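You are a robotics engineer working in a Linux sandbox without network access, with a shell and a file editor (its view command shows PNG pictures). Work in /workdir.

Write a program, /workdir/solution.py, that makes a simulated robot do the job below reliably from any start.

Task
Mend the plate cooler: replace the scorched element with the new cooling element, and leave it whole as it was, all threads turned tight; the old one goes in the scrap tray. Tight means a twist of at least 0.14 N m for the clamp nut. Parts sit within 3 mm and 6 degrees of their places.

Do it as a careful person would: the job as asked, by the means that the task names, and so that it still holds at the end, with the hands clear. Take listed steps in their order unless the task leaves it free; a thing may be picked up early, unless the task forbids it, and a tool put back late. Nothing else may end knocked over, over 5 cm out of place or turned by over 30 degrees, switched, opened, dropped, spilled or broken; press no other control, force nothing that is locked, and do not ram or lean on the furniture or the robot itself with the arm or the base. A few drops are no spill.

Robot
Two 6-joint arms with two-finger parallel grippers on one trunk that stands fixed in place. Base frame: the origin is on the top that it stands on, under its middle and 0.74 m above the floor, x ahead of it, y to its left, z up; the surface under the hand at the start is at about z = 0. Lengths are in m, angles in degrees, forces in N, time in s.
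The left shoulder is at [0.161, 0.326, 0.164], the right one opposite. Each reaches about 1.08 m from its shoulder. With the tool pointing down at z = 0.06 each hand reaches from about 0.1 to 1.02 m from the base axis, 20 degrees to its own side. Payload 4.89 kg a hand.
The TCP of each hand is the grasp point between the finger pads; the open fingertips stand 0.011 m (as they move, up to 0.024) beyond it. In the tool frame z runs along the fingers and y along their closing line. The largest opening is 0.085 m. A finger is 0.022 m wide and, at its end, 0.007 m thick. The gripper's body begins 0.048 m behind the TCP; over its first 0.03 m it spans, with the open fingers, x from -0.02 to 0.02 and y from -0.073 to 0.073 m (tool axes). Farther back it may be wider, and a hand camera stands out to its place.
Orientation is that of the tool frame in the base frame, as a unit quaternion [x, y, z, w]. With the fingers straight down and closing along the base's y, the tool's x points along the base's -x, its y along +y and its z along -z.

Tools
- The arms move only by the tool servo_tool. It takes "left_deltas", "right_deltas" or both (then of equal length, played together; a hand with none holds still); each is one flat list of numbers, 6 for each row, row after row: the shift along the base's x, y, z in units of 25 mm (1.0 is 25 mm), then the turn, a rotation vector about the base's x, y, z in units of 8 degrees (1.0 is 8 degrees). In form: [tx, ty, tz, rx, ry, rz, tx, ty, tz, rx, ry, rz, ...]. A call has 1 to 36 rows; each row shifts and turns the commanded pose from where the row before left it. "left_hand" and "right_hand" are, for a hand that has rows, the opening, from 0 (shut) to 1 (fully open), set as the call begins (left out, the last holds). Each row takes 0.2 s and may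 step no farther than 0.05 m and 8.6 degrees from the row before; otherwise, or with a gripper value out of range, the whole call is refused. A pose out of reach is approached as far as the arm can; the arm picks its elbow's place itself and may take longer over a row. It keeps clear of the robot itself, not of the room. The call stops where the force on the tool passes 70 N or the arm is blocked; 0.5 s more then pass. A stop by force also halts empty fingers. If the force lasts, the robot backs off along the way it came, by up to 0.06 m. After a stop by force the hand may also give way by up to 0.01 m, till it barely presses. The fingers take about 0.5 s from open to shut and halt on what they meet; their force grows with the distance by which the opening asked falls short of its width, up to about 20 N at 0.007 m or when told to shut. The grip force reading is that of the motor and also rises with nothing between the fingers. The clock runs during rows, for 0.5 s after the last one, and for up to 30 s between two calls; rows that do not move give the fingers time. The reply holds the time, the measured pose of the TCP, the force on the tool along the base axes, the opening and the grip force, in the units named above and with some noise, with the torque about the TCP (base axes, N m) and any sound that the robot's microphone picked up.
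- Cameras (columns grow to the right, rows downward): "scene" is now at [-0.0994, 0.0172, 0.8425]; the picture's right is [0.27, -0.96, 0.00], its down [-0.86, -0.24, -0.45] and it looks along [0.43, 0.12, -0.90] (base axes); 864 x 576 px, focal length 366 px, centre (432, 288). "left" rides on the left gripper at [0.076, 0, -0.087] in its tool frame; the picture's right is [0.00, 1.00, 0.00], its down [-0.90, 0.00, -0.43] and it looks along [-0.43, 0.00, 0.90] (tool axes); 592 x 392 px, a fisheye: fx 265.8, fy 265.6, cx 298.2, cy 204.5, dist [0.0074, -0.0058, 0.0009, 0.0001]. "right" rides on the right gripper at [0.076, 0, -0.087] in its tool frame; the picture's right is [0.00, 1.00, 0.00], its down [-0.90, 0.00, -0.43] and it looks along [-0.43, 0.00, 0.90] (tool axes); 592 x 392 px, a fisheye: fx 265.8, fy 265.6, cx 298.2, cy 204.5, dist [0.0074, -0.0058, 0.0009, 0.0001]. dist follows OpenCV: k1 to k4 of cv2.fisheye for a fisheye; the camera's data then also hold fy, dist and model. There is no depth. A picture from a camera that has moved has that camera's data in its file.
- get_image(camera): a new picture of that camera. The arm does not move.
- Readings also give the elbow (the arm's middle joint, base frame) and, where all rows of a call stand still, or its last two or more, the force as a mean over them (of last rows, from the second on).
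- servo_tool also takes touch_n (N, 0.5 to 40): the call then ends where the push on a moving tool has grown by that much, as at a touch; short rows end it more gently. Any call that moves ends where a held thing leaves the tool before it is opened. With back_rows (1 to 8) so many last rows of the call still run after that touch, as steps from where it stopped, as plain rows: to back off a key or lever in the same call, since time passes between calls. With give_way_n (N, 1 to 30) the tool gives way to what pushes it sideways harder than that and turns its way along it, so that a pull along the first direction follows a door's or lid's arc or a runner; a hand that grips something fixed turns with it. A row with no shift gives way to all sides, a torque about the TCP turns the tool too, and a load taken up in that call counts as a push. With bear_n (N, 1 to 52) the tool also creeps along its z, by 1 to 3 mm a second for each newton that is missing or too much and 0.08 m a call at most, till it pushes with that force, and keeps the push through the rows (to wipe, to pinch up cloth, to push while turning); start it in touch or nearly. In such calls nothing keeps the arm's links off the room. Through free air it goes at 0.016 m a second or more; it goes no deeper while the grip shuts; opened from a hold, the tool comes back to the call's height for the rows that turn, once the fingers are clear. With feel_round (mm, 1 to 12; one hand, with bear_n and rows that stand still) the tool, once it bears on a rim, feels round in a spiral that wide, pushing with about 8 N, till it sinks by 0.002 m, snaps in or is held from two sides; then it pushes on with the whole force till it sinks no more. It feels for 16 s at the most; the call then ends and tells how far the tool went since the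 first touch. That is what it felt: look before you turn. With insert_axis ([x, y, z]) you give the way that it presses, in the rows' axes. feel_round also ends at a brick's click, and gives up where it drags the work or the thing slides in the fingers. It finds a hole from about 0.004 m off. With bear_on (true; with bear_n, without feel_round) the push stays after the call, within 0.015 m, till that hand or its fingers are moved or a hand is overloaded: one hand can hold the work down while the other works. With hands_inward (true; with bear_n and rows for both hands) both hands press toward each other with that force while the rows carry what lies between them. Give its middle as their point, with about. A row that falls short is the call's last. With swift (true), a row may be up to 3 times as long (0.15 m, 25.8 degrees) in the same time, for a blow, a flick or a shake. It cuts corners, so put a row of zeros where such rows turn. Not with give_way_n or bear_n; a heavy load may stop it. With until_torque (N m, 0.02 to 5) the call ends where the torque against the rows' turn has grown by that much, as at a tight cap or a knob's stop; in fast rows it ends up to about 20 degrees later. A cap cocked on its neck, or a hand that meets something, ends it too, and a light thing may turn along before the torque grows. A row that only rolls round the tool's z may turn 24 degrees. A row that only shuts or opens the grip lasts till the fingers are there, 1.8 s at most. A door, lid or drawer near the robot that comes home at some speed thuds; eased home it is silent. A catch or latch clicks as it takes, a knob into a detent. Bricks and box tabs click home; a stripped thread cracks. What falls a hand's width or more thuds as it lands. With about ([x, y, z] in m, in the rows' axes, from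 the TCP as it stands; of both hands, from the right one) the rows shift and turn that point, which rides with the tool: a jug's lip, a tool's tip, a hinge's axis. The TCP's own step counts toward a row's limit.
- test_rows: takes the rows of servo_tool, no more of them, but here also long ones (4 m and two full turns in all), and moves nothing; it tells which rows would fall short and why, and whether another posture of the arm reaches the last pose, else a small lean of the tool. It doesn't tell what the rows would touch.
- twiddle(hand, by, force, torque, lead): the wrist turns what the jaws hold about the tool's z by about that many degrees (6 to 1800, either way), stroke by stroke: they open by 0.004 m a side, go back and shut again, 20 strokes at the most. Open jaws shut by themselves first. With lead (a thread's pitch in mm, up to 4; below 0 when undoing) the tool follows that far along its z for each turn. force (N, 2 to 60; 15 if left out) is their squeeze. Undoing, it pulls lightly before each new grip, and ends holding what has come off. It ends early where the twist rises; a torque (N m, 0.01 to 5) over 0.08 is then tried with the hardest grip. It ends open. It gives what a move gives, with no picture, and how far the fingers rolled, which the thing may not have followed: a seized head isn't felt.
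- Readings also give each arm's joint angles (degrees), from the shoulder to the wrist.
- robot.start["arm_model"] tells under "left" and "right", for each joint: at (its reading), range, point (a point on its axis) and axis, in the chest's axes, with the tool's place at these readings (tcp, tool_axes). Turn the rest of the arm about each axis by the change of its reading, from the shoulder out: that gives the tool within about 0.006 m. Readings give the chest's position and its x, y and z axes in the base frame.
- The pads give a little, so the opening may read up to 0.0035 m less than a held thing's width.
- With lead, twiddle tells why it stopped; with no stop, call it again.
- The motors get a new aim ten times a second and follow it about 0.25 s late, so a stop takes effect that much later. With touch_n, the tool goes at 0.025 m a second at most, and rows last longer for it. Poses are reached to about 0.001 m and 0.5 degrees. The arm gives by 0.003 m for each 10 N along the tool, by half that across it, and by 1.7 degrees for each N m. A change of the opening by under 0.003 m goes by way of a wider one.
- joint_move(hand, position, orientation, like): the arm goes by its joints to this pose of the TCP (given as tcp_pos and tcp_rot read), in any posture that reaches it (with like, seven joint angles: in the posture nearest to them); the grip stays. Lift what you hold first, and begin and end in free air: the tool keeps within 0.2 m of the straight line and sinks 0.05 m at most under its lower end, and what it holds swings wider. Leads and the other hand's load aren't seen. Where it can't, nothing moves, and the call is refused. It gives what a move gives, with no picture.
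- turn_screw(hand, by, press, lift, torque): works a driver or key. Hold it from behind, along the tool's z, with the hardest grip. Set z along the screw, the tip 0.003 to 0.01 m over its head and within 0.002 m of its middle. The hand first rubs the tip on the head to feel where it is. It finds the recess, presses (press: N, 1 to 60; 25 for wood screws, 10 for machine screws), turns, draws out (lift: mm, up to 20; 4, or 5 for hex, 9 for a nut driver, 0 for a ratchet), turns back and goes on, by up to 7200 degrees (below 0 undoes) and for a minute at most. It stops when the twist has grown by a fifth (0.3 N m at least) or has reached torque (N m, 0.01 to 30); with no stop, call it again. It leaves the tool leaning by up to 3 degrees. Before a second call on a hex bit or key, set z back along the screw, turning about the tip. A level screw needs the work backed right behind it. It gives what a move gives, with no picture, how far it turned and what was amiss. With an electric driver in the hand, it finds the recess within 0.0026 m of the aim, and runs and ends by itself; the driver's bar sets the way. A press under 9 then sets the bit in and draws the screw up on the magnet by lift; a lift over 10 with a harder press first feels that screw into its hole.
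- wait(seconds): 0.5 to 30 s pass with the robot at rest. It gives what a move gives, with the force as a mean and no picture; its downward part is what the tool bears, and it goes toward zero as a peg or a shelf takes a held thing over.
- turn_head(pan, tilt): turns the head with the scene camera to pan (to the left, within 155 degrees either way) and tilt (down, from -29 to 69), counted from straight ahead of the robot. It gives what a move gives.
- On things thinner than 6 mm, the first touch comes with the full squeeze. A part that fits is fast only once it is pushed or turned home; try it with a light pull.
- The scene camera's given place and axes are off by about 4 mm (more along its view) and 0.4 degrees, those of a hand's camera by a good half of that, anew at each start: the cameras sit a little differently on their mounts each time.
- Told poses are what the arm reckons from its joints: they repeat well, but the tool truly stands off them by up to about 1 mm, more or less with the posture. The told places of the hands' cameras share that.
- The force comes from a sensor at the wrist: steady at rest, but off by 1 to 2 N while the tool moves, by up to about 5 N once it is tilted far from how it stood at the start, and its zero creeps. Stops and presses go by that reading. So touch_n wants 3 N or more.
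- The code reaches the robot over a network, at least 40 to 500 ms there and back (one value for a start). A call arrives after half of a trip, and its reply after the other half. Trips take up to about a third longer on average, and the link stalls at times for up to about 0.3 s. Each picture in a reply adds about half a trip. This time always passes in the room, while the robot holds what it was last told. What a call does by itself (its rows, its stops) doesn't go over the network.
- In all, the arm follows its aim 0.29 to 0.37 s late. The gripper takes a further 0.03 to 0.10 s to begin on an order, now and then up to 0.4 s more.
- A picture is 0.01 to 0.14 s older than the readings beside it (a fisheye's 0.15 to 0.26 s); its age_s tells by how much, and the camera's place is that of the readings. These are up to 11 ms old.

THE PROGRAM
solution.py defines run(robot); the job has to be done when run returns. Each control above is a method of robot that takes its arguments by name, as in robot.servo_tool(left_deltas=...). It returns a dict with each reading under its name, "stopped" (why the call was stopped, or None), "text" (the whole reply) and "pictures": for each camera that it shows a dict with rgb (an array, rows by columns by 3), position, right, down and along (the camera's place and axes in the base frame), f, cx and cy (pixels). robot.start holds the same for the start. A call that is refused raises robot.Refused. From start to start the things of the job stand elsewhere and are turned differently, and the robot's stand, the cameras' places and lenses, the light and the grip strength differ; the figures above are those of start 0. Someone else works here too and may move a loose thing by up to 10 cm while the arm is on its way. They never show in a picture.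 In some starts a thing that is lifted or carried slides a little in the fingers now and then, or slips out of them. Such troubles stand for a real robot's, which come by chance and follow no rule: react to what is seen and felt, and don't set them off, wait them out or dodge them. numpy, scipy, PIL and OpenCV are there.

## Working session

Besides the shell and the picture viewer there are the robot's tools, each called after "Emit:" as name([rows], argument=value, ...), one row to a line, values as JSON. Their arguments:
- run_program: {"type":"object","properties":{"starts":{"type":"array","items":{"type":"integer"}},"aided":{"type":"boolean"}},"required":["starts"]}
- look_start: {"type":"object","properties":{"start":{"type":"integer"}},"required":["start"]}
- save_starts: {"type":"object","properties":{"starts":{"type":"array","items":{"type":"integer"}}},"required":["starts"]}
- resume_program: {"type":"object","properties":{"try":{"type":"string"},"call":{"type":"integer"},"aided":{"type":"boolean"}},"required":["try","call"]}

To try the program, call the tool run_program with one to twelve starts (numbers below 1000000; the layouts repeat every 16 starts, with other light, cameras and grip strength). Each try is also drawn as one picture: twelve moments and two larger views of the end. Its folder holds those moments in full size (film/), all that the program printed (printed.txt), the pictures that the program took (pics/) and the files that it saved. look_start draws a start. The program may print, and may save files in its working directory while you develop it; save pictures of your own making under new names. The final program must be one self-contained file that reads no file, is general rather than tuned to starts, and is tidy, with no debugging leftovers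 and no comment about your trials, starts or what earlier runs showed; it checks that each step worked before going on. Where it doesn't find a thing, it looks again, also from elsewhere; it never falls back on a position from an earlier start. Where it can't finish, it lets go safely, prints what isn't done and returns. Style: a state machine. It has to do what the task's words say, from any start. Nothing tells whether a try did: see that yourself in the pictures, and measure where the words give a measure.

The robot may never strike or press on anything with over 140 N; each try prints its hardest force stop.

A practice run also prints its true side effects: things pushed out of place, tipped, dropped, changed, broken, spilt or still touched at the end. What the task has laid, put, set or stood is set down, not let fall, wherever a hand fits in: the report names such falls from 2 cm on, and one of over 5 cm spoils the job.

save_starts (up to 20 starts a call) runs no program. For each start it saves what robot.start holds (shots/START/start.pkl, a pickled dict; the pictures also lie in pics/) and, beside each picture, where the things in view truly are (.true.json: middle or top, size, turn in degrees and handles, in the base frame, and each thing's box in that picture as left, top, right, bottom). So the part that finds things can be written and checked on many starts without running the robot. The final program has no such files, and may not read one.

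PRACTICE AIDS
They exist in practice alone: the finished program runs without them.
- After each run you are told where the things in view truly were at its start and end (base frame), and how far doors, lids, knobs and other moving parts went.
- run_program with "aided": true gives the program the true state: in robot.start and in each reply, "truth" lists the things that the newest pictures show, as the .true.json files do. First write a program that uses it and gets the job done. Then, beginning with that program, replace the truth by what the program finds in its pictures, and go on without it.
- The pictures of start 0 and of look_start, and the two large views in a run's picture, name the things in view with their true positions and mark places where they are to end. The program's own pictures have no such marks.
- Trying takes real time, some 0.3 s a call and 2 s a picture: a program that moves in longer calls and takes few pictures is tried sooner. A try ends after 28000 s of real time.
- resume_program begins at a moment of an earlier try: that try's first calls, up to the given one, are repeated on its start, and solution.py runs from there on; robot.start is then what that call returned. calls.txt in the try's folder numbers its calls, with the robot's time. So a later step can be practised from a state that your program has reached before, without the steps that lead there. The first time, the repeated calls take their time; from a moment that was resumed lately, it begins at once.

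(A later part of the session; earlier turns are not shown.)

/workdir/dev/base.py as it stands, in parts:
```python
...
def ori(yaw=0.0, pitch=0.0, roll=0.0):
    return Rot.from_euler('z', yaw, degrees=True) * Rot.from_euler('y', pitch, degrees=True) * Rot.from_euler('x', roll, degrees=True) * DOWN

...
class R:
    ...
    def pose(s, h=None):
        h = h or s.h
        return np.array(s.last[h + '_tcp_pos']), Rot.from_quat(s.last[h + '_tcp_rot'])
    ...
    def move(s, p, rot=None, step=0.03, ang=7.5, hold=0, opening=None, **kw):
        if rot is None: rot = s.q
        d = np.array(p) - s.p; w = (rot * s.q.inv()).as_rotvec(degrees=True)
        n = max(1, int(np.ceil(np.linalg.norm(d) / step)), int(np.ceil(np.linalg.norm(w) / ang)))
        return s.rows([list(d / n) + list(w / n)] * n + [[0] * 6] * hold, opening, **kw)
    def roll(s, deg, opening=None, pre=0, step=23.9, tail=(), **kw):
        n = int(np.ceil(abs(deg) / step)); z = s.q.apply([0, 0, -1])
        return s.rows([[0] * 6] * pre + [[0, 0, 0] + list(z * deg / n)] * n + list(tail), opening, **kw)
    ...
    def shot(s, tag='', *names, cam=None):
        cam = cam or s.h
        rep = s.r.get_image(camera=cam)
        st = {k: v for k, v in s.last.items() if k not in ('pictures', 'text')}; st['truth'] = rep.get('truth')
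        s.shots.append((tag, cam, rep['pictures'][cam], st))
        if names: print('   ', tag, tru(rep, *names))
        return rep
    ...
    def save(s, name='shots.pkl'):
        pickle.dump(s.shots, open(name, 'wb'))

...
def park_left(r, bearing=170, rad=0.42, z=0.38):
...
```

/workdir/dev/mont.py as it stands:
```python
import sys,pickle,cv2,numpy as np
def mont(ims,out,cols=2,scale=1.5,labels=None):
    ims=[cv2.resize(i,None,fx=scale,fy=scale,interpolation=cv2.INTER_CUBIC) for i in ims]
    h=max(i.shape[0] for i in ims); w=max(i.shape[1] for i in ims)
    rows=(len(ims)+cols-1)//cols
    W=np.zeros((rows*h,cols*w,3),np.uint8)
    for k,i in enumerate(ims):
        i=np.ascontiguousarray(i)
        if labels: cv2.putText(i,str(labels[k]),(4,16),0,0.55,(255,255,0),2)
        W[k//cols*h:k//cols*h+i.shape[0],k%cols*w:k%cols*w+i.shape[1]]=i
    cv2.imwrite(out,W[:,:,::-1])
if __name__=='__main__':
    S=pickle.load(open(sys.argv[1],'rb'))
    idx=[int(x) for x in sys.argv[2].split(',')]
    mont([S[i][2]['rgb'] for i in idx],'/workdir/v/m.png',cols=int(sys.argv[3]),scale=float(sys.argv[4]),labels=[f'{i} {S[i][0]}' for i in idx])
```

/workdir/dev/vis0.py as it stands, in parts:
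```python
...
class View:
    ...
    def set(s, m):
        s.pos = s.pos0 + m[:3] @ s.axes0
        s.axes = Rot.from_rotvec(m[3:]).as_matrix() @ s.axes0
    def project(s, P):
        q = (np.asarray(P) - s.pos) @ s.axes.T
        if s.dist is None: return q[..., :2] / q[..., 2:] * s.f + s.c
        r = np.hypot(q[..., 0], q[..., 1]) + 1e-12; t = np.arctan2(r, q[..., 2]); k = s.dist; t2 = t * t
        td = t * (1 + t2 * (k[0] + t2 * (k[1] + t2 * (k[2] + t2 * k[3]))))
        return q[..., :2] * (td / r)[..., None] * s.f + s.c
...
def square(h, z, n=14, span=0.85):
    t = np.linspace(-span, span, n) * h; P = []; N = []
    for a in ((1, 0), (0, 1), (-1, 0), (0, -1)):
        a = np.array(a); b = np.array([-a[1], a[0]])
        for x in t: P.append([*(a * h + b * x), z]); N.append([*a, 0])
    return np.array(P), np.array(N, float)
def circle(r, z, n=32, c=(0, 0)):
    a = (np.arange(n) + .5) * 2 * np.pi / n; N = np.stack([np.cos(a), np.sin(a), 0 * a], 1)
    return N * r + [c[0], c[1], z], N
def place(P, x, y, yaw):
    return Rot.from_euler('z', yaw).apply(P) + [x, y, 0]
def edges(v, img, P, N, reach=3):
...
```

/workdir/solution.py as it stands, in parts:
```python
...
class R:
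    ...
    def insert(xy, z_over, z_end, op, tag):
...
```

```bash
cd /workdir; cat dev/base.py > solution.py; cat >> solution.py <<'E'

def run(robot):
    r = R(robot); r.q = ori(0); Z=[0]*6
    c = np.array([t['centre'] for t in robot.start['truth'] if t['name']=='heat sink'][0]); c[2]=0
    park_left(r, 135)
    P, S = r.P, r.shot
    r.move([0.40, -0.25, 0.33], opening=0.0)
    robot.turn_head(pan=20, tilt=65)
    r.shot('scene', cam='scene')
    def look(cam, yaw, z, tag='cal'):
        r.move(np.r_[cam[:2], z] + Rot.from_euler('z', yaw, degrees=True).apply([0.076, 0, 0]), ori(yaw), hold=1); S(tag)
    look(c + [-0.04, 0, 0], 0, 0.28, 'high')
    look(c + [-0.02, 0.1, 0], 0, 0.2)
    look(c + [-0.02, -0.1, 0], 0, 0.2)
    for yaw in (-90, 0, 90, 180):
        r.move(c + [0, 0, 0.2]); r.roll(-90 if yaw == -90 else 90)
        look(c, yaw, 0.16)
        look(c - Rot.from_euler('z', yaw, degrees=True).apply([0.08, 0, 0]), yaw, 0.22)
    r.roll(-180)
    for name, d, z in (('guard', (0.0, 0.0), 0.0944), ('nut', (-0.025, -0.025), 0.12), ('plate', (-0.0445, 0.0), 0.026), ('board', (-0.02, -0.13), 0.011), ('board2', (0.13, 0.13), 0.011)):
        r.move([c[0] + d[0], c[1] + d[1], 0.17], ori(90 if name == 'plate' else 0))
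        if name == 'plate': continue
        r.move([r.p[0], r.p[1], z + 0.0236 + 0.006])
        r.move(r.p - [0, 0, 0.012], step=0.002, touch_n=3); P(name + ' %.1f' % (r.pose()[0][2] * 1000 - 23.6))
        r.move([r.p[0], r.p[1], 0.17])
    look(c + [-0.035, 0.19, 0], 0, 0.10, 'element')
    look(c + [-0.075, 0.19, 0], 0, 0.07, 'element')
    r.move([r.p[0], r.p[1], 0.17])
    look(c + [-0.03, -0.22, 0], 0, 0.17, 'tray')
    r.save()
    print('\n' * 3000)
E
```

```text
(no output)
```

Emit:
run_program(starts=[0,1,3,5,9,14], aided=true)

```text
start 0: the program ran to its end; ended at 84 s after 59 calls; force stops 0; side effects: none; picture: runs/009_start0/film.png
truly, at the start (base frame, m): cooling element middle [0.265, 0.36, 0.022], turned -90.0 degrees; heat sink middle [0.3, 0.17, 0.053], turned -90.0 degrees; square fan middle [0.3, 0.17, 0.075], turned -90.0 degrees; filter guard middle [0.3, 0.17, 0.09], turned -90.0 degrees; stud collar middle [0.325, 0.195, 0.1], turned -90.0 degrees; stud collar middle [0.275, 0.145, 0.1], turned -90.0 degrees; clamp nut middle [0.325, 0.195, 0.113], turned -90.0 degrees; clamp nut middle [0.275, 0.145, 0.113], turned -90.0 degrees; scrap tray top [0.27, -0.05, 0.015], turned 90.0 degrees; scrap tray middle [0.27, -0.05, 0.02], turned -90.0 degrees; cold plate middle [0.3, 0.17, 0.062], turned -90.0 degrees; beige project board middle [0.34, 0.17, 0.01], turned -90.0 degrees; cooler leaflet middle [0.614, 0.18, 0.133], turned -90.0 degrees; grey work sock middle [0.391, 0.701, 0.003], its own corners (two of the hem, then the upper outer ends) [[0.575, 0.649, 0.006], [0.391, 0.79, 0.001], [0.189, 0.693, 0.002], [0.227, 0.622, 0.005]], the middle of its top edge [0.413, 0.689, 0.002], 100% lying open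; grey work sock middle [0.391, 0.826, 0.003], its own corners (two of the hem, then the upper outer ends) [[0.575, 0.774, 0.006], [0.391, 0.915, 0.001], [0.189, 0.818, 0.002], [0.227, 0.747, 0.005]], the middle of its top edge [0.413, 0.814, 0.002], 100% lying open
truly, at the end (base frame, m): cooling element middle [0.265, 0.36, 0.022], turned -90.0 degrees; heat sink middle [0.3, 0.17, 0.053], turned -90.0 degrees; square fan middle [0.3, 0.17, 0.075], turned -90.0 degrees; filter guard middle [0.3, 0.17, 0.09], turned -90.0 degrees; stud collar middle [0.325, 0.195, 0.1], turned -90.0 degrees; stud collar middle [0.275, 0.145, 0.1], turned -90.0 degrees; clamp nut middle [0.325, 0.195, 0.113], turned -90.0 degrees; clamp nut middle [0.275, 0.145, 0.113], turned -90.0 degrees; scrap tray top [0.27, -0.05, 0.015], turned 90.0 degrees; scrap tray middle [0.27, -0.05, 0.02], turned -90.0 degrees; cold plate middle [0.3, 0.17, 0.062], turned -90.0 degrees; beige project board middle [0.34, 0.17, 0.01], turned -90.0 degrees; orange t-shirt middle [0.363, -0.357, 0.048], its own corners (two of the hem, then the upper outer ends) [[0.354, -0.263, 0.007], [0.382, -0.368, 0.006], [0.233, -0.277, 0.016], [0.422, -0.288, 0.005]], the middle of its top edge [0.33, -0.468, 0.009], 12% lying open; cooler leaflet middle [0.614, 0.18, 0.133], turned -90.0 degrees

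start 1: the program ran to its end; ended at 92 s after 59 calls; force stops 0; side effects: none; picture: runs/009_start1/film.png
truly, at the start (base frame, m): cooling element middle [0.265, 0.36, 0.022], turned -90.0 degrees; heat sink middle [0.3, 0.17, 0.053], turned -90.0 degrees; square fan middle [0.3, 0.17, 0.075], turned -90.0 degrees; filter guard middle [0.3, 0.17, 0.09], turned -90.0 degrees; stud collar middle [0.325, 0.195, 0.1], turned -90.0 degrees; stud collar middle [0.275, 0.145, 0.1], turned -90.0 degrees; clamp nut middle [0.325, 0.195, 0.113], turned -90.0 degrees; clamp nut middle [0.275, 0.145, 0.113], turned -90.0 degrees; scrap tray top [0.166, 0.193, 0.013], turned 15.0 degrees; cooler leaflet middle [0.622, 0.192, 0.133], turned -90.0 degrees; grey work sock middle [0.39, 0.701, 0.003], its own corners (two of the hem, then the upper outer ends) [[0.575, 0.649, 0.006], [0.391, 0.79, 0.001], [0.189, 0.693, 0.002], [0.227, 0.622, 0.005]], the middle of its top edge [0.413, 0.689, 0.002], 100% lying open; beige project board middle [0.34, 0.17, 0.01], turned -90.0 degrees; cold plate middle [0.3, 0.17, 0.062], turned -90.0 degrees; grey work sock middle [0.39, 0.826, 0.003], its own corners (two of the hem, then the upper outer ends) [[0.575, 0.774, 0.006], [0.391, 0.915, 0.001], [0.189, 0.818, 0.002], [0.227, 0.747, 0.005]], the middle of its top edge [0.413, 0.814, 0.002], 100% lying open
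truly, at the end (base frame, m): cooling element middle [0.265, 0.36, 0.022], turned -90.0 degrees; heat sink middle [0.3, 0.17, 0.053], turned -90.0 degrees; square fan middle [0.3, 0.17, 0.075], turned -90.0 degrees; filter guard middle [0.3, 0.17, 0.09], turned -90.0 degrees; stud collar middle [0.325, 0.195, 0.1], turned -90.0 degrees; stud collar middle [0.275, 0.145, 0.1], turned -90.0 degrees; clamp nut middle [0.325, 0.195, 0.113], turned -90.0 degrees; clamp nut middle [0.275, 0.145, 0.113], turned -90.0 degrees; scrap tray top [0.166, 0.193, 0.013], turned 15.0 degrees; cold plate middle [0.3, 0.17, 0.062], turned -90.0 degrees; beige project board middle [0.34, 0.17, 0.01], turned -90.0 degrees; orange t-shirt middle [0.363, -0.357, 0.048], its own corners (two of the hem, then the upper outer ends) [[0.354, -0.263, 0.007], [0.382, -0.367, 0.006], [0.233, -0.277, 0.016], [0.422, -0.287, 0.005]], the middle of its top edge [0.33, -0.467, 0.009], 12% lying open; scrap tray middle [0.165, 0.193, 0.017], turned -165.0 degrees; cooler leaflet middle [0.622, 0.192, 0.133], turned -90.0 degrees

start 3: the program ran to its end; ended at 80 s after 59 calls; force stops 0; side effects: none; picture: runs/009_start3/film.png
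truly, at the start (base frame, m): cooling element middle [0.265, 0.31, 0.022], turned -90.0 degrees; heat sink middle [0.3, 0.12, 0.053], turned -90.0 degrees; square fan middle [0.3, 0.12, 0.075], turned -90.0 degrees; filter guard middle [0.3, 0.12, 0.09], turned -90.0 degrees; stud collar middle [0.325, 0.145, 0.1], turned -90.0 degrees; stud collar middle [0.275, 0.095, 0.1], turned -90.0 degrees; clamp nut middle [0.325, 0.145, 0.113], turned -90.0 degrees; clamp nut middle [0.275, 0.095, 0.113], turned -90.0 degrees; scrap tray top [0.27, -0.1, 0.015], turned 90.0 degrees; cooler leaflet middle [0.615, 0.12, 0.133], turned -90.0 degrees; grey work sock middle [0.39, 0.651, 0.003], its own corners (two of the hem, then the upper outer ends) [[0.575, 0.599, 0.006], [0.391, 0.74, 0.001], [0.189, 0.643, 0.002], [0.227, 0.572, 0.005]], the middle of its top edge [0.413, 0.639, 0.002], 100% lying open; beige project board middle [0.34, 0.12, 0.01], turned -90.0 degrees; cold plate middle [0.3, 0.12, 0.062], turned -90.0 degrees; scrap tray middle [0.27, -0.1, 0.02], turned -90.0 degrees
truly, at the end (base frame, m): cooling element middle [0.265, 0.31, 0.022], turned -90.0 degrees; heat sink middle [0.3, 0.12, 0.053], turned -90.0 degrees; square fan middle [0.3, 0.12, 0.075], turned -90.0 degrees; filter guard middle [0.3, 0.12, 0.09], turned -90.0 degrees; stud collar middle [0.325, 0.145, 0.1], turned -90.0 degrees; stud collar middle [0.275, 0.095, 0.1], turned -90.0 degrees; clamp nut middle [0.325, 0.145, 0.113], turned -90.0 degrees; clamp nut middle [0.275, 0.095, 0.113], turned -90.0 degrees; scrap tray top [0.27, -0.1, 0.015], turned 90.0 degrees; scrap tray middle [0.27, -0.1, 0.02], turned -90.0 degrees; cold plate middle [0.3, 0.12, 0.062], turned -90.0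 degrees; beige project board middle [0.34, 0.12, 0.01], turned -90.0 degrees; orange t-shirt middle [0.363, -0.407, 0.048], its own corners (two of the hem, then the upper outer ends) [[0.354, -0.313, 0.007], [0.382, -0.417, 0.006], [0.233, -0.327, 0.016], [0.422, -0.337, 0.005]], the middle of its top edge [0.33, -0.517, 0.009], 12% lying open; cooler leaflet middle [0.615, 0.12, 0.133], turned -90.0 degrees

start 5: the program ran to its end; ended at 86 s after 59 calls; force stops 0; side effects: none; picture: runs/009_start5/film.png
truly, at the start (base frame, m): cooling element middle [0.215, 0.31, 0.022], turned -90.0 degrees; heat sink middle [0.25, 0.12, 0.053], turned -90.0 degrees; square fan middle [0.25, 0.12, 0.075], turned -90.0 degrees; filter guard middle [0.25, 0.12, 0.09], turned -90.0 degrees; stud collar middle [0.275, 0.145, 0.1], turned -90.0 degrees; stud collar middle [0.225, 0.095, 0.1], turned -90.0 degrees; clamp nut middle [0.275, 0.145, 0.113], turned -90.0 degrees; clamp nut middle [0.225, 0.095, 0.113], turned -90.0 degrees; scrap tray top [0.22, -0.1, 0.015], turned 90.0 degrees; orange t-shirt middle [0.333, -0.411, 0.046], its own corners (two of the hem, then the upper outer ends) [[0.326, -0.315, 0.008], [0.352, -0.421, 0.006], [0.202, -0.329, 0.016], [0.395, -0.341, 0.005]], the middle of its top edge [0.296, -0.521, 0.008], 12% lying open; washing basket middle [0.308, -0.527, 0.043], turned 178.0 degrees; grey work sock middle [0.341, 0.651, 0.003], its own corners (two of the hem, then the upper outer ends) [[0.525, 0.599, 0.006], [0.341, 0.74, 0.001], [0.139, 0.643, 0.002], [0.177, 0.572, 0.005]], the middle of its top edge [0.363, 0.639, 0.002], 100% lying open; scrap tray middle [0.22, -0.1, 0.02], turned -90.0 degrees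; cooler leaflet middle [0.565, 0.12, 0.133], turned -90.0 degrees
truly, at the end (base frame, m): cooling element middle [0.215, 0.31, 0.022], turned -90.0 degrees; heat sink middle [0.25, 0.12, 0.053], turned -90.0 degrees; square fan middle [0.25, 0.12, 0.075], turned -90.0 degrees; filter guard middle [0.25, 0.12, 0.09], turned -90.0 degrees; stud collar middle [0.275, 0.145, 0.1], turned -90.0 degrees; stud collar middle [0.225, 0.095, 0.1], turned -90.0 degrees; clamp nut middle [0.275, 0.145, 0.113], turned -90.0 degrees; clamp nut middle [0.225, 0.095, 0.113], turned -90.0 degrees; scrap tray top [0.22, -0.1, 0.015], turned 90.0 degrees; scrap tray middle [0.22, -0.1, 0.02], turned -90.0 degrees; cold plate middle [0.25, 0.12, 0.062], turned -90.0 degrees; beige project board middle [0.29, 0.12, 0.01], turned -90.0 degrees; orange t-shirt middle [0.333, -0.411, 0.046], its own corners (two of the hem, then the upper outer ends) [[0.326, -0.315, 0.008], [0.352, -0.421, 0.006], [0.202, -0.329, 0.016], [0.395, -0.341, 0.005]], the middle of its top edge [0.296, -0.521, 0.008], 12% lying open; cooler leaflet middle [0.565, 0.12, 0.133], turned -90.0 degrees; green wiping cloth middle [0.017, 0.776, 0.02], its own corners [[-0.006, 0.851, 0.01], [-0.076, 0.706, 0.005], [0.106, 0.707, 0.014], [0.085, 0.851, 0.042]], 30% lying open; cloth basket middle [0.015, 0.695, 0.025], turned -90.0 degrees

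start 9: the program ran to its end; ended at 82 s after 59 calls; force stops 0; side effects: none; picture: runs/009_start9/film.png
truly, at the start (base frame, m): cooling element middle [0.265, 0.36, 0.022], turned -90.0 degrees; heat sink middle [0.3, 0.17, 0.053], turned -90.0 degrees; square fan middle [0.3, 0.17, 0.075], turned -90.0 degrees; filter guard middle [0.3, 0.17, 0.09], turned -90.0 degrees; stud collar middle [0.325, 0.195, 0.1], turned -90.0 degrees; stud collar middle [0.275, 0.145, 0.1], turned -90.0 degrees; clamp nut middle [0.325, 0.195, 0.113], turned -90.0 degrees; clamp nut middle [0.275, 0.145, 0.113], turned -90.0 degrees; scrap tray top [0.27, -0.05, 0.015], turned 90.0 degrees; cold plate middle [0.3, 0.17, 0.062], turned -90.0 degrees; cooler leaflet middle [0.615, 0.17, 0.133], turned -90.0 degrees; beige project board middle [0.34, 0.17, 0.01], turned -90.0 degrees; scrap tray middle [0.27, -0.05, 0.02], turned -90.0 degrees; grey work sock middle [0.391, 0.701, 0.003], its own corners (two of the hem, then the upper outer ends) [[0.575, 0.649, 0.006], [0.391, 0.79, 0.001], [0.189, 0.693, 0.002], [0.227, 0.622, 0.005]], the middle of its top edge [0.413, 0.689, 0.002], 100% lying open; yellow duster middle [0.066, 0.671, 0.02], its own corners [[0.154, 0.72, 0.009], [-0.013, 0.765, 0.006], [-0.025, 0.604, 0.005], [0.156, 0.61, 0.005]], 32% lying open
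truly, at the end (base frame, m): cooling element middle [0.265, 0.36, 0.022], turned -90.0 degrees; heat sink middle [0.3, 0.17, 0.053], turned -90.0 degrees; square fan middle [0.3, 0.17, 0.075], turned -90.0 degrees; filter guard middle [0.3, 0.17, 0.09], turned -90.0 degrees; stud collar middle [0.325, 0.195, 0.1], turned -90.0 degrees; stud collar middle [0.275, 0.145, 0.1], turned -90.0 degrees; clamp nut middle [0.325, 0.195, 0.113], turned -90.0 degrees; clamp nut middle [0.275, 0.145, 0.113], turned -90.0 degrees; scrap tray top [0.27, -0.05, 0.015], turned 90.0 degrees; scrap tray middle [0.27, -0.05, 0.02], turned -90.0 degrees; cold plate middle [0.3, 0.17, 0.062], turned -90.0 degrees; beige project board middle [0.34, 0.17, 0.01], turned -90.0 degrees; orange t-shirt middle [0.363, -0.357, 0.048], its own corners (two of the hem, then the upper outer ends) [[0.354, -0.263, 0.007], [0.382, -0.368, 0.006], [0.233, -0.277, 0.016], [0.422, -0.288, 0.005]], the middle of its top edge [0.33, -0.468, 0.009], 12% lying open; cooler leaflet middle [0.615, 0.17, 0.133], turned -90.0 degrees

start 14: the program ran to its end; ended at 93 s after 59 calls; force stops 0; side effects: none; picture: runs/009_start14/film.png
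truly, at the start (base frame, m): cooling element middle [0.265, 0.36, 0.022], turned -90.0 degrees; heat sink middle [0.3, 0.17, 0.053], turned -90.0 degrees; square fan middle [0.3, 0.17, 0.075], turned -90.0 degrees; filter guard middle [0.3, 0.17, 0.09], turned -90.0 degrees; stud collar middle [0.325, 0.195, 0.1], turned -90.0 degrees; stud collar middle [0.275, 0.145, 0.1], turned -90.0 degrees; clamp nut middle [0.325, 0.195, 0.113], turned -90.0 degrees; clamp nut middle [0.275, 0.145, 0.113], turned -90.0 degrees; scrap tray top [0.27, -0.05, 0.015], turned 90.0 degrees; cooler leaflet middle [0.615, 0.17, 0.133], turned -90.0 degrees; beige project board middle [0.34, 0.17, 0.01], turned -90.0 degrees; cold plate middle [0.3, 0.17, 0.062], turned -90.0 degrees; scrap tray middle [0.27, -0.05, 0.02], turned -90.0 degrees; grey work sock middle [0.391, 0.701, 0.003], its own corners (two of the hem, then the upper outer ends) [[0.575, 0.649, 0.006], [0.391, 0.79, 0.001], [0.189, 0.693, 0.002], [0.227, 0.622, 0.005]], the middle of its top edge [0.413, 0.689, 0.002], 100% lying open
truly, at the end (base frame, m): cooling element middle [0.265, 0.36, 0.022], turned -90.0 degrees; heat sink middle [0.3, 0.17, 0.053], turned -90.0 degrees; square fan middle [0.3, 0.17, 0.075], turned -90.0 degrees; filter guard middle [0.3, 0.17, 0.09], turned -90.0 degrees; stud collar middle [0.325, 0.195, 0.1], turned -90.0 degrees; stud collar middle [0.275, 0.145, 0.1], turned -90.0 degrees; clamp nut middle [0.325, 0.195, 0.113], turned -90.0 degrees; clamp nut middle [0.275, 0.145, 0.113], turned -90.0 degrees; scrap tray top [0.27, -0.05, 0.015], turned 90.0 degrees; scrap tray middle [0.27, -0.05, 0.02], turned -90.0 degrees; cold plate middle [0.3, 0.17, 0.062], turned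 -90.0 degrees; beige project board middle [0.34, 0.17, 0.01], turned -90.0 degrees; orange t-shirt middle [0.363, -0.357, 0.048], its own corners (two of the hem, then the upper outer ends) [[0.354, -0.263, 0.007], [0.382, -0.368, 0.006], [0.233, -0.277, 0.016], [0.422, -0.288, 0.005]], the middle of its top edge [0.33, -0.468, 0.009], 12% lying open; cooler leaflet middle [0.615, 0.17, 0.133], turned -90.0 degrees
```

```bash
cd /workdir; for d in $(ls -d runs/009*); do echo $d $(grep -v '^$' $d/printed.txt | cut -d' ' -f1-3); done
```

```text
runs/009_start0 46 guard 94.1 53 nut 120.3 62 board 10.9 67 board2 10.9
runs/009_start1 54 guard 94.8 60 nut 120.5 69 board 11.2 75 board2 11.3
runs/009_start14 47 guard 95.0 53 nut 120.8 63 board 11.5 69 board2 11.7
runs/009_start3 51 guard 95.0 57 nut 120.9 65 board 11.5 71 board2 11.6
runs/009_start5 54 guard 94.5 60 nut 120.7 69 board 11.2 76 board2 11.2
runs/009_start9 50 guard 95.4 56 nut 121.2 64 board 11.8 69 board2 12.3
```

```bash
cd /workdir; python3 - <<'E'
import pickle,cv2,sys
sys.path.insert(0,'dev')
from mont import mont
ims=[]
for s in (1,5,14):
    S=pickle.load(open(f'runs/009_start{s}/shots.pkl','rb'))
    ims+=[S[0][2]['rgb'][60:452,130:722],S[1][2]['rgb'],S[13][2]['rgb']]
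print([(i,s[0]) for i,s in enumerate(S)])
mont(ims,'v/m.png',3,1.0)
E
```

```text
[(0, 'scene'), (1, 'high'), (2, 'cal'), (3, 'cal'), (4, 'cal'), (5, 'cal'), (6, 'cal'), (7, 'cal'), (8, 'cal'), (9, 'cal'), (10, 'cal'), (11, 'cal'), (12, 'element'), (13, 'element'), (14, 'tray')]
```

View /workdir/v/m.png

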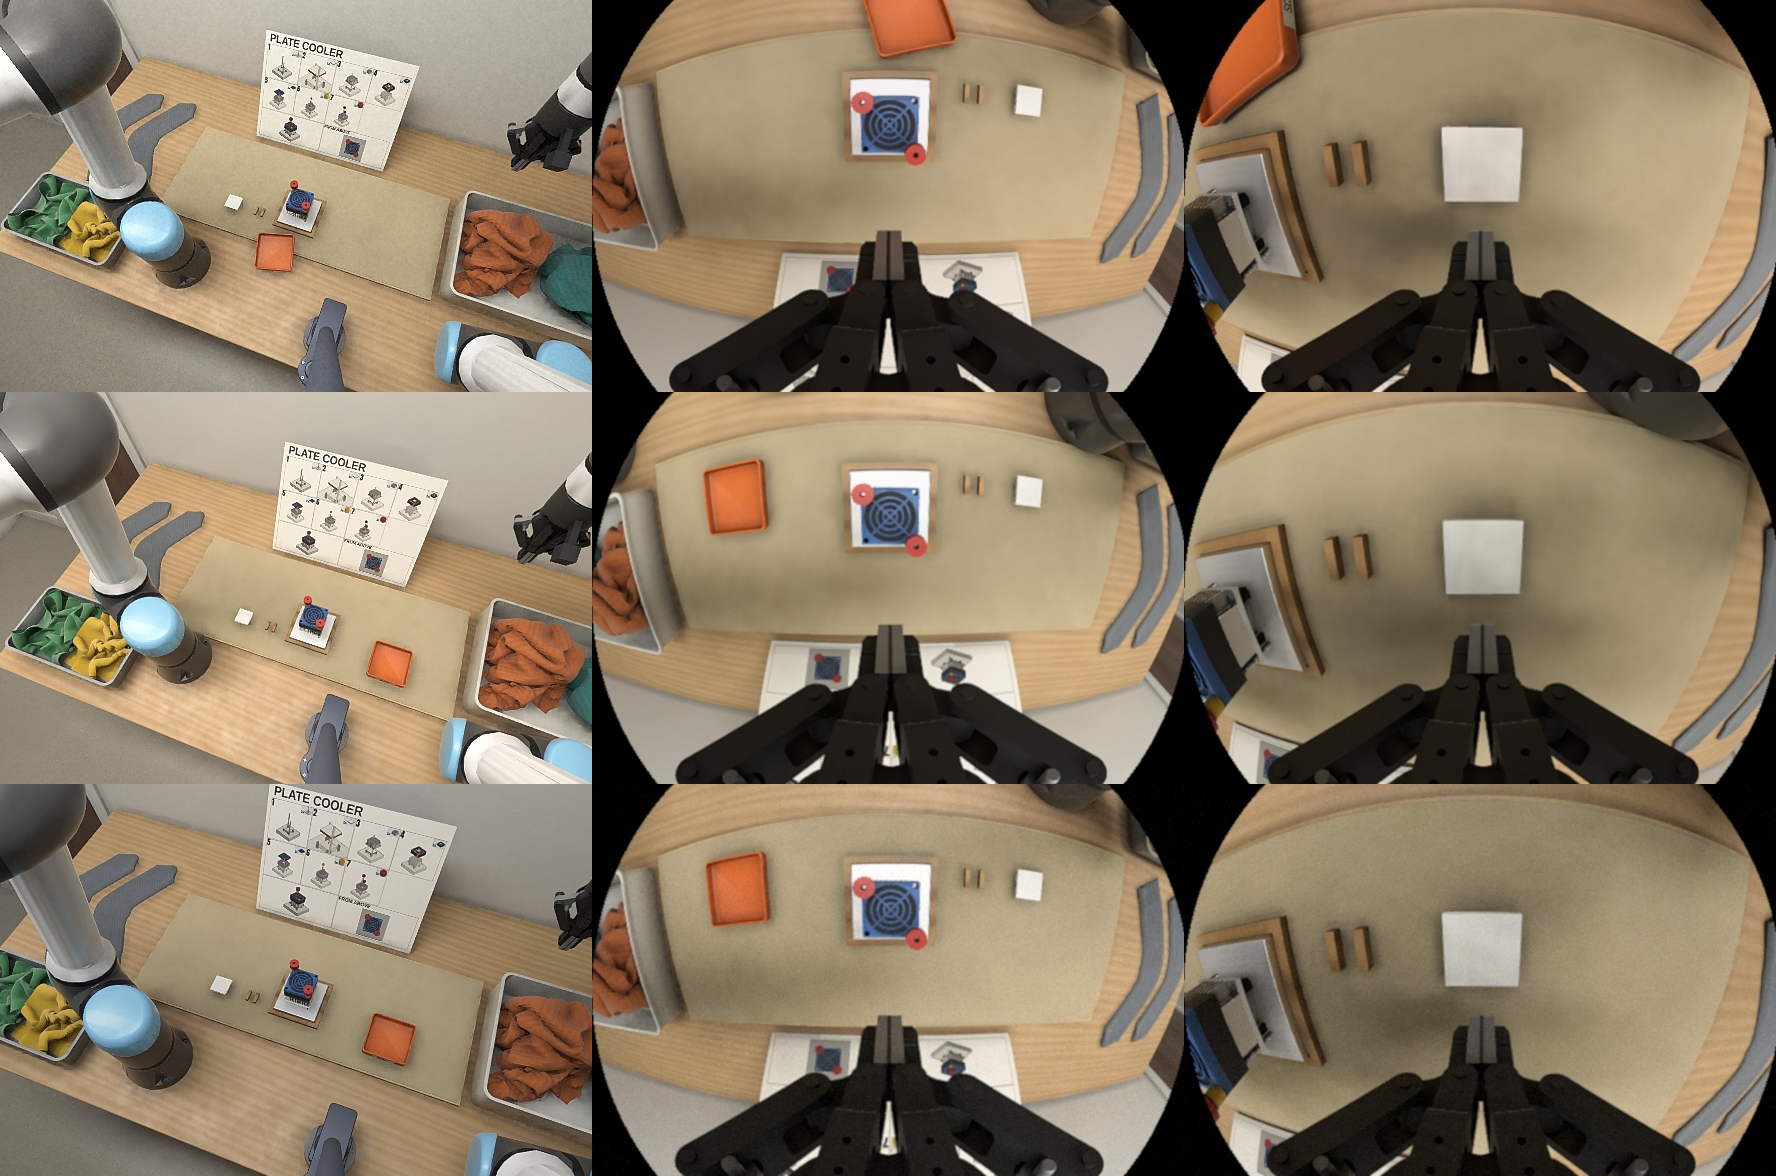

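```bash
cd /workdir; cat > dev/t2.py <<'E'
import sys; sys.path.insert(0,'dev')
from vis0 import *
FREE=sys.argv[1].split(',') if len(sys.argv)>1 else []
IDX=[int(i) for i in sys.argv[2].split(',')] if len(sys.argv)>2 else range(1,12)
for st,c,zg in ((0,(0.3,0.17),94.1),(1,(0.3,0.17),94.8),(3,(0.3,0.12),95.0),(5,(0.25,0.12),94.5),(9,(0.3,0.17),95.4),(14,(0.3,0.17),95.0)):
    S=pickle.load(open(f'runs/009_start{st}/shots.pkl','rb')); zg/=1000
    V=[View(S[i][2]) for i in IDX]; f0=V[0].f.copy()
    def models(q):
        out=[]
        P,N=square(q['hg'],zg); out.append(('blue',P,N,'g'))
        P,N=circle(q['r0'],zg,40); out.append(('blue',P,-N,'g'))
        for k in ('r1','r2','r3'):
            P,N=circle(q[k]+q['w'],zg,32); out.append(('blue',P,N,'g'))
            P,N=circle(q[k]-q['w'],zg,32); out.append(('blue',P,-N,'g'))
        P,N=square(q['hp'],zg-q['zp'],20); out.append(('white',P,N,'p'))
        return [(ch,place(P,q['x'+w],q['y'+w],q['a'+w]),place(N,0,0,q['a'+w])) for ch,P,N,w in out]
    q0=dict(hg=.0295,r0=.0261,r1=.007,r2=.0134,r3=.0199,w=.0012,hp=.05,zp=.068,fs=0,xg=c[0],yg=c[1],ag=0,xp=c[0],yp=c[1],ap=0)
    keys=FREE+['xg','yg','ag','xp','yp','ap']; x=np.r_[np.zeros(6),[q0[k] for k in keys]]; nf=len(FREE)
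    for it,reach in enumerate((7,6,4,3,2,2,1.5,1.5)):
        q={**q0,**dict(zip(keys,x[6:]))}; M=models(q); obs=[]
        for v in V:
            v.set(x[:6]); ch={'blue':v.rgb[...,2]-v.rgb[...,0],'white':v.rgb[...,2]}
            for mi,(n,P,N) in enumerate(M):
                if it<3 and 0<mi<8: continue
                uv,nn,g=edges(v,ch[n],P,N,reach); ok=g>(6 if n=='blue' else 12); obs.append((v,mi,ok,uv[ok],nn[ok]))
        x0=x.copy()
        def f(x):
            q={**q0,**dict(zip(keys,x[6:]))};M=models(q); r=[]
            for v in V: v.set(x[:6]); v.f=f0*(1+q['fs'])
            for v,mi,ok,uv,nn in obs: r.append(((v.project(M[mi][1][ok])-uv)*nn).sum(1))
            r=np.concatenate(r); sc=max(0.3,reach/5); r=np.sign(r)*sc*np.sqrt(np.log1p((r/sc)**2))
            return np.concatenate([r,x[:3]/0.0015*0.5,x[3:6]/0.003*0.5,(x[6:6+nf]-x0[6:6+nf])*(30000 if it<3 else 10)])
        s=least_squares(f,x,x_scale=0.001,max_nfev=8); x=s.x
    print(st,'mount',(x[:3]*1000).round(2),np.degrees(x[3:6]).round(2),' '.join(f'{k}={v*1000:.2f}' for k,v in zip(keys,x[6:])),'med %.3f'%np.median(abs(s.fun)))
    if not FREE and len(sys.argv)<3: np.save(f'dev/mount_{st}.npy',x[:6])
E
python3 dev/t2.py hg,r0,r1,r2,r3,w,hp,zp;  python3 dev/t2.py hg,r0,r1,r2,r3,w,hp,zp,fs
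```

```text
0 mount [ 1.11 -1.13 -4.16] [ 0.33 -0.22  0.05] hg=29.51 r0=26.27 r1=6.94 r2=13.46 r3=19.98 w=1.30 hp=49.52 zp=68.62 xg=298.88 yg=169.74 ag=-0.21 xp=299.06 yp=169.70 ap=-0.20 med 0.194
1 mount [0.   0.53 1.31] [ 0.06 -0.26  0.14] hg=29.42 r0=26.15 r1=6.94 r2=13.43 r3=19.96 w=1.39 hp=49.56 zp=68.70 xg=299.91 yg=169.33 ag=0.46 xp=300.22 yp=169.35 ap=-1.00 med 0.190
3 mount [-1.05  1.59  2.01] [ 0.44 -0.28  0.08] hg=29.46 r0=26.22 r1=6.93 r2=13.44 r3=19.95 w=1.34 hp=49.45 zp=68.66 xg=299.59 yg=119.95 ag=1.89 xp=299.72 yp=119.93 ap=1.42 med 0.184
5 mount [-0.23 -0.46  0.15] [ 0.08 -0.24 -0.04] hg=29.42 r0=26.16 r1=6.95 r2=13.45 r3=19.99 w=1.42 hp=49.63 zp=68.75 xg=249.91 yg=119.08 ag=2.19 xp=249.97 yp=119.05 ap=0.42 med 0.177
9 mount [ 0.62  1.99 -6.53] [-0.07 -0.14 -0.14] hg=29.45 r0=26.18 r1=6.93 r2=13.44 r3=19.97 w=1.40 hp=49.59 zp=68.89 xg=299.50 yg=170.34 ag=1.02 xp=299.76 yp=170.47 ap=-1.64 med 0.188
14 mount [ 0.87  0.25 -0.96] [-0.05  0.13  0.2 ] hg=29.29 r0=26.06 r1=6.94 r2=13.41 r3=19.94 w=1.45 hp=49.55 zp=68.65 xg=300.44 yg=170.58 ag=0.88 xp=300.70 yp=170.56 ap=-0.57 med 0.189
0 mount [ 1.11 -1.17 -4.05] [ 0.34 -0.22  0.05] hg=29.51 r0=26.27 r1=6.94 r2=13.46 r3=19.97 w=1.30 hp=49.52 zp=68.60 fs=-0.53 xg=298.88 yg=169.74 ag=-0.21 xp=299.05 yp=169.70 ap=-0.20 med 0.194
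1 mount [0.   0.88 0.44] [-0.03 -0.26  0.14] hg=29.44 r0=26.17 r1=6.94 r2=13.44 r3=19.98 w=1.40 hp=49.55 zp=68.84 fs=4.39 xg=299.93 yg=169.33 ag=0.65 xp=300.24 yp=169.35 ap=-0.99 med 0.188
3 mount [-1.05  1.75  1.6 ] [ 0.4  -0.28  0.08] hg=29.47 r0=26.23 r1=6.94 r2=13.45 r3=19.96 w=1.34 hp=49.45 zp=68.74 fs=2.11 xg=299.59 yg=119.95 ag=1.87 xp=299.74 yp=119.92 ap=1.38 med 0.184
5 mount [-0.23 -0.29 -0.31] [ 0.03 -0.24 -0.04] hg=29.43 r0=26.18 r1=6.95 r2=13.45 r3=20.00 w=1.42 hp=49.62 zp=68.80 fs=2.28 xg=249.92 yg=119.08 ag=2.06 xp=249.98 yp=119.04 ap=0.34 med 0.177
9 mount [ 0.62  1.69 -5.72] [ 0.01 -0.14 -0.15] hg=29.43 r0=26.16 r1=6.93 r2=13.43 r3=19.96 w=1.40 hp=49.60 zp=68.79 fs=-3.98 xg=299.49 yg=170.34 ag=0.77 xp=299.75 yp=170.47 ap=-1.71 med 0.189
14 mount [ 0.87  0.2  -0.84] [-0.04  0.13  0.2 ] hg=29.29 r0=26.06 r1=6.94 r2=13.41 r3=19.94 w=1.45 hp=49.55 zp=68.64 fs=-0.59 xg=300.44 yg=170.57 ag=0.86 xp=300.69 yp=170.56 ap=-0.58 med 0.189
```

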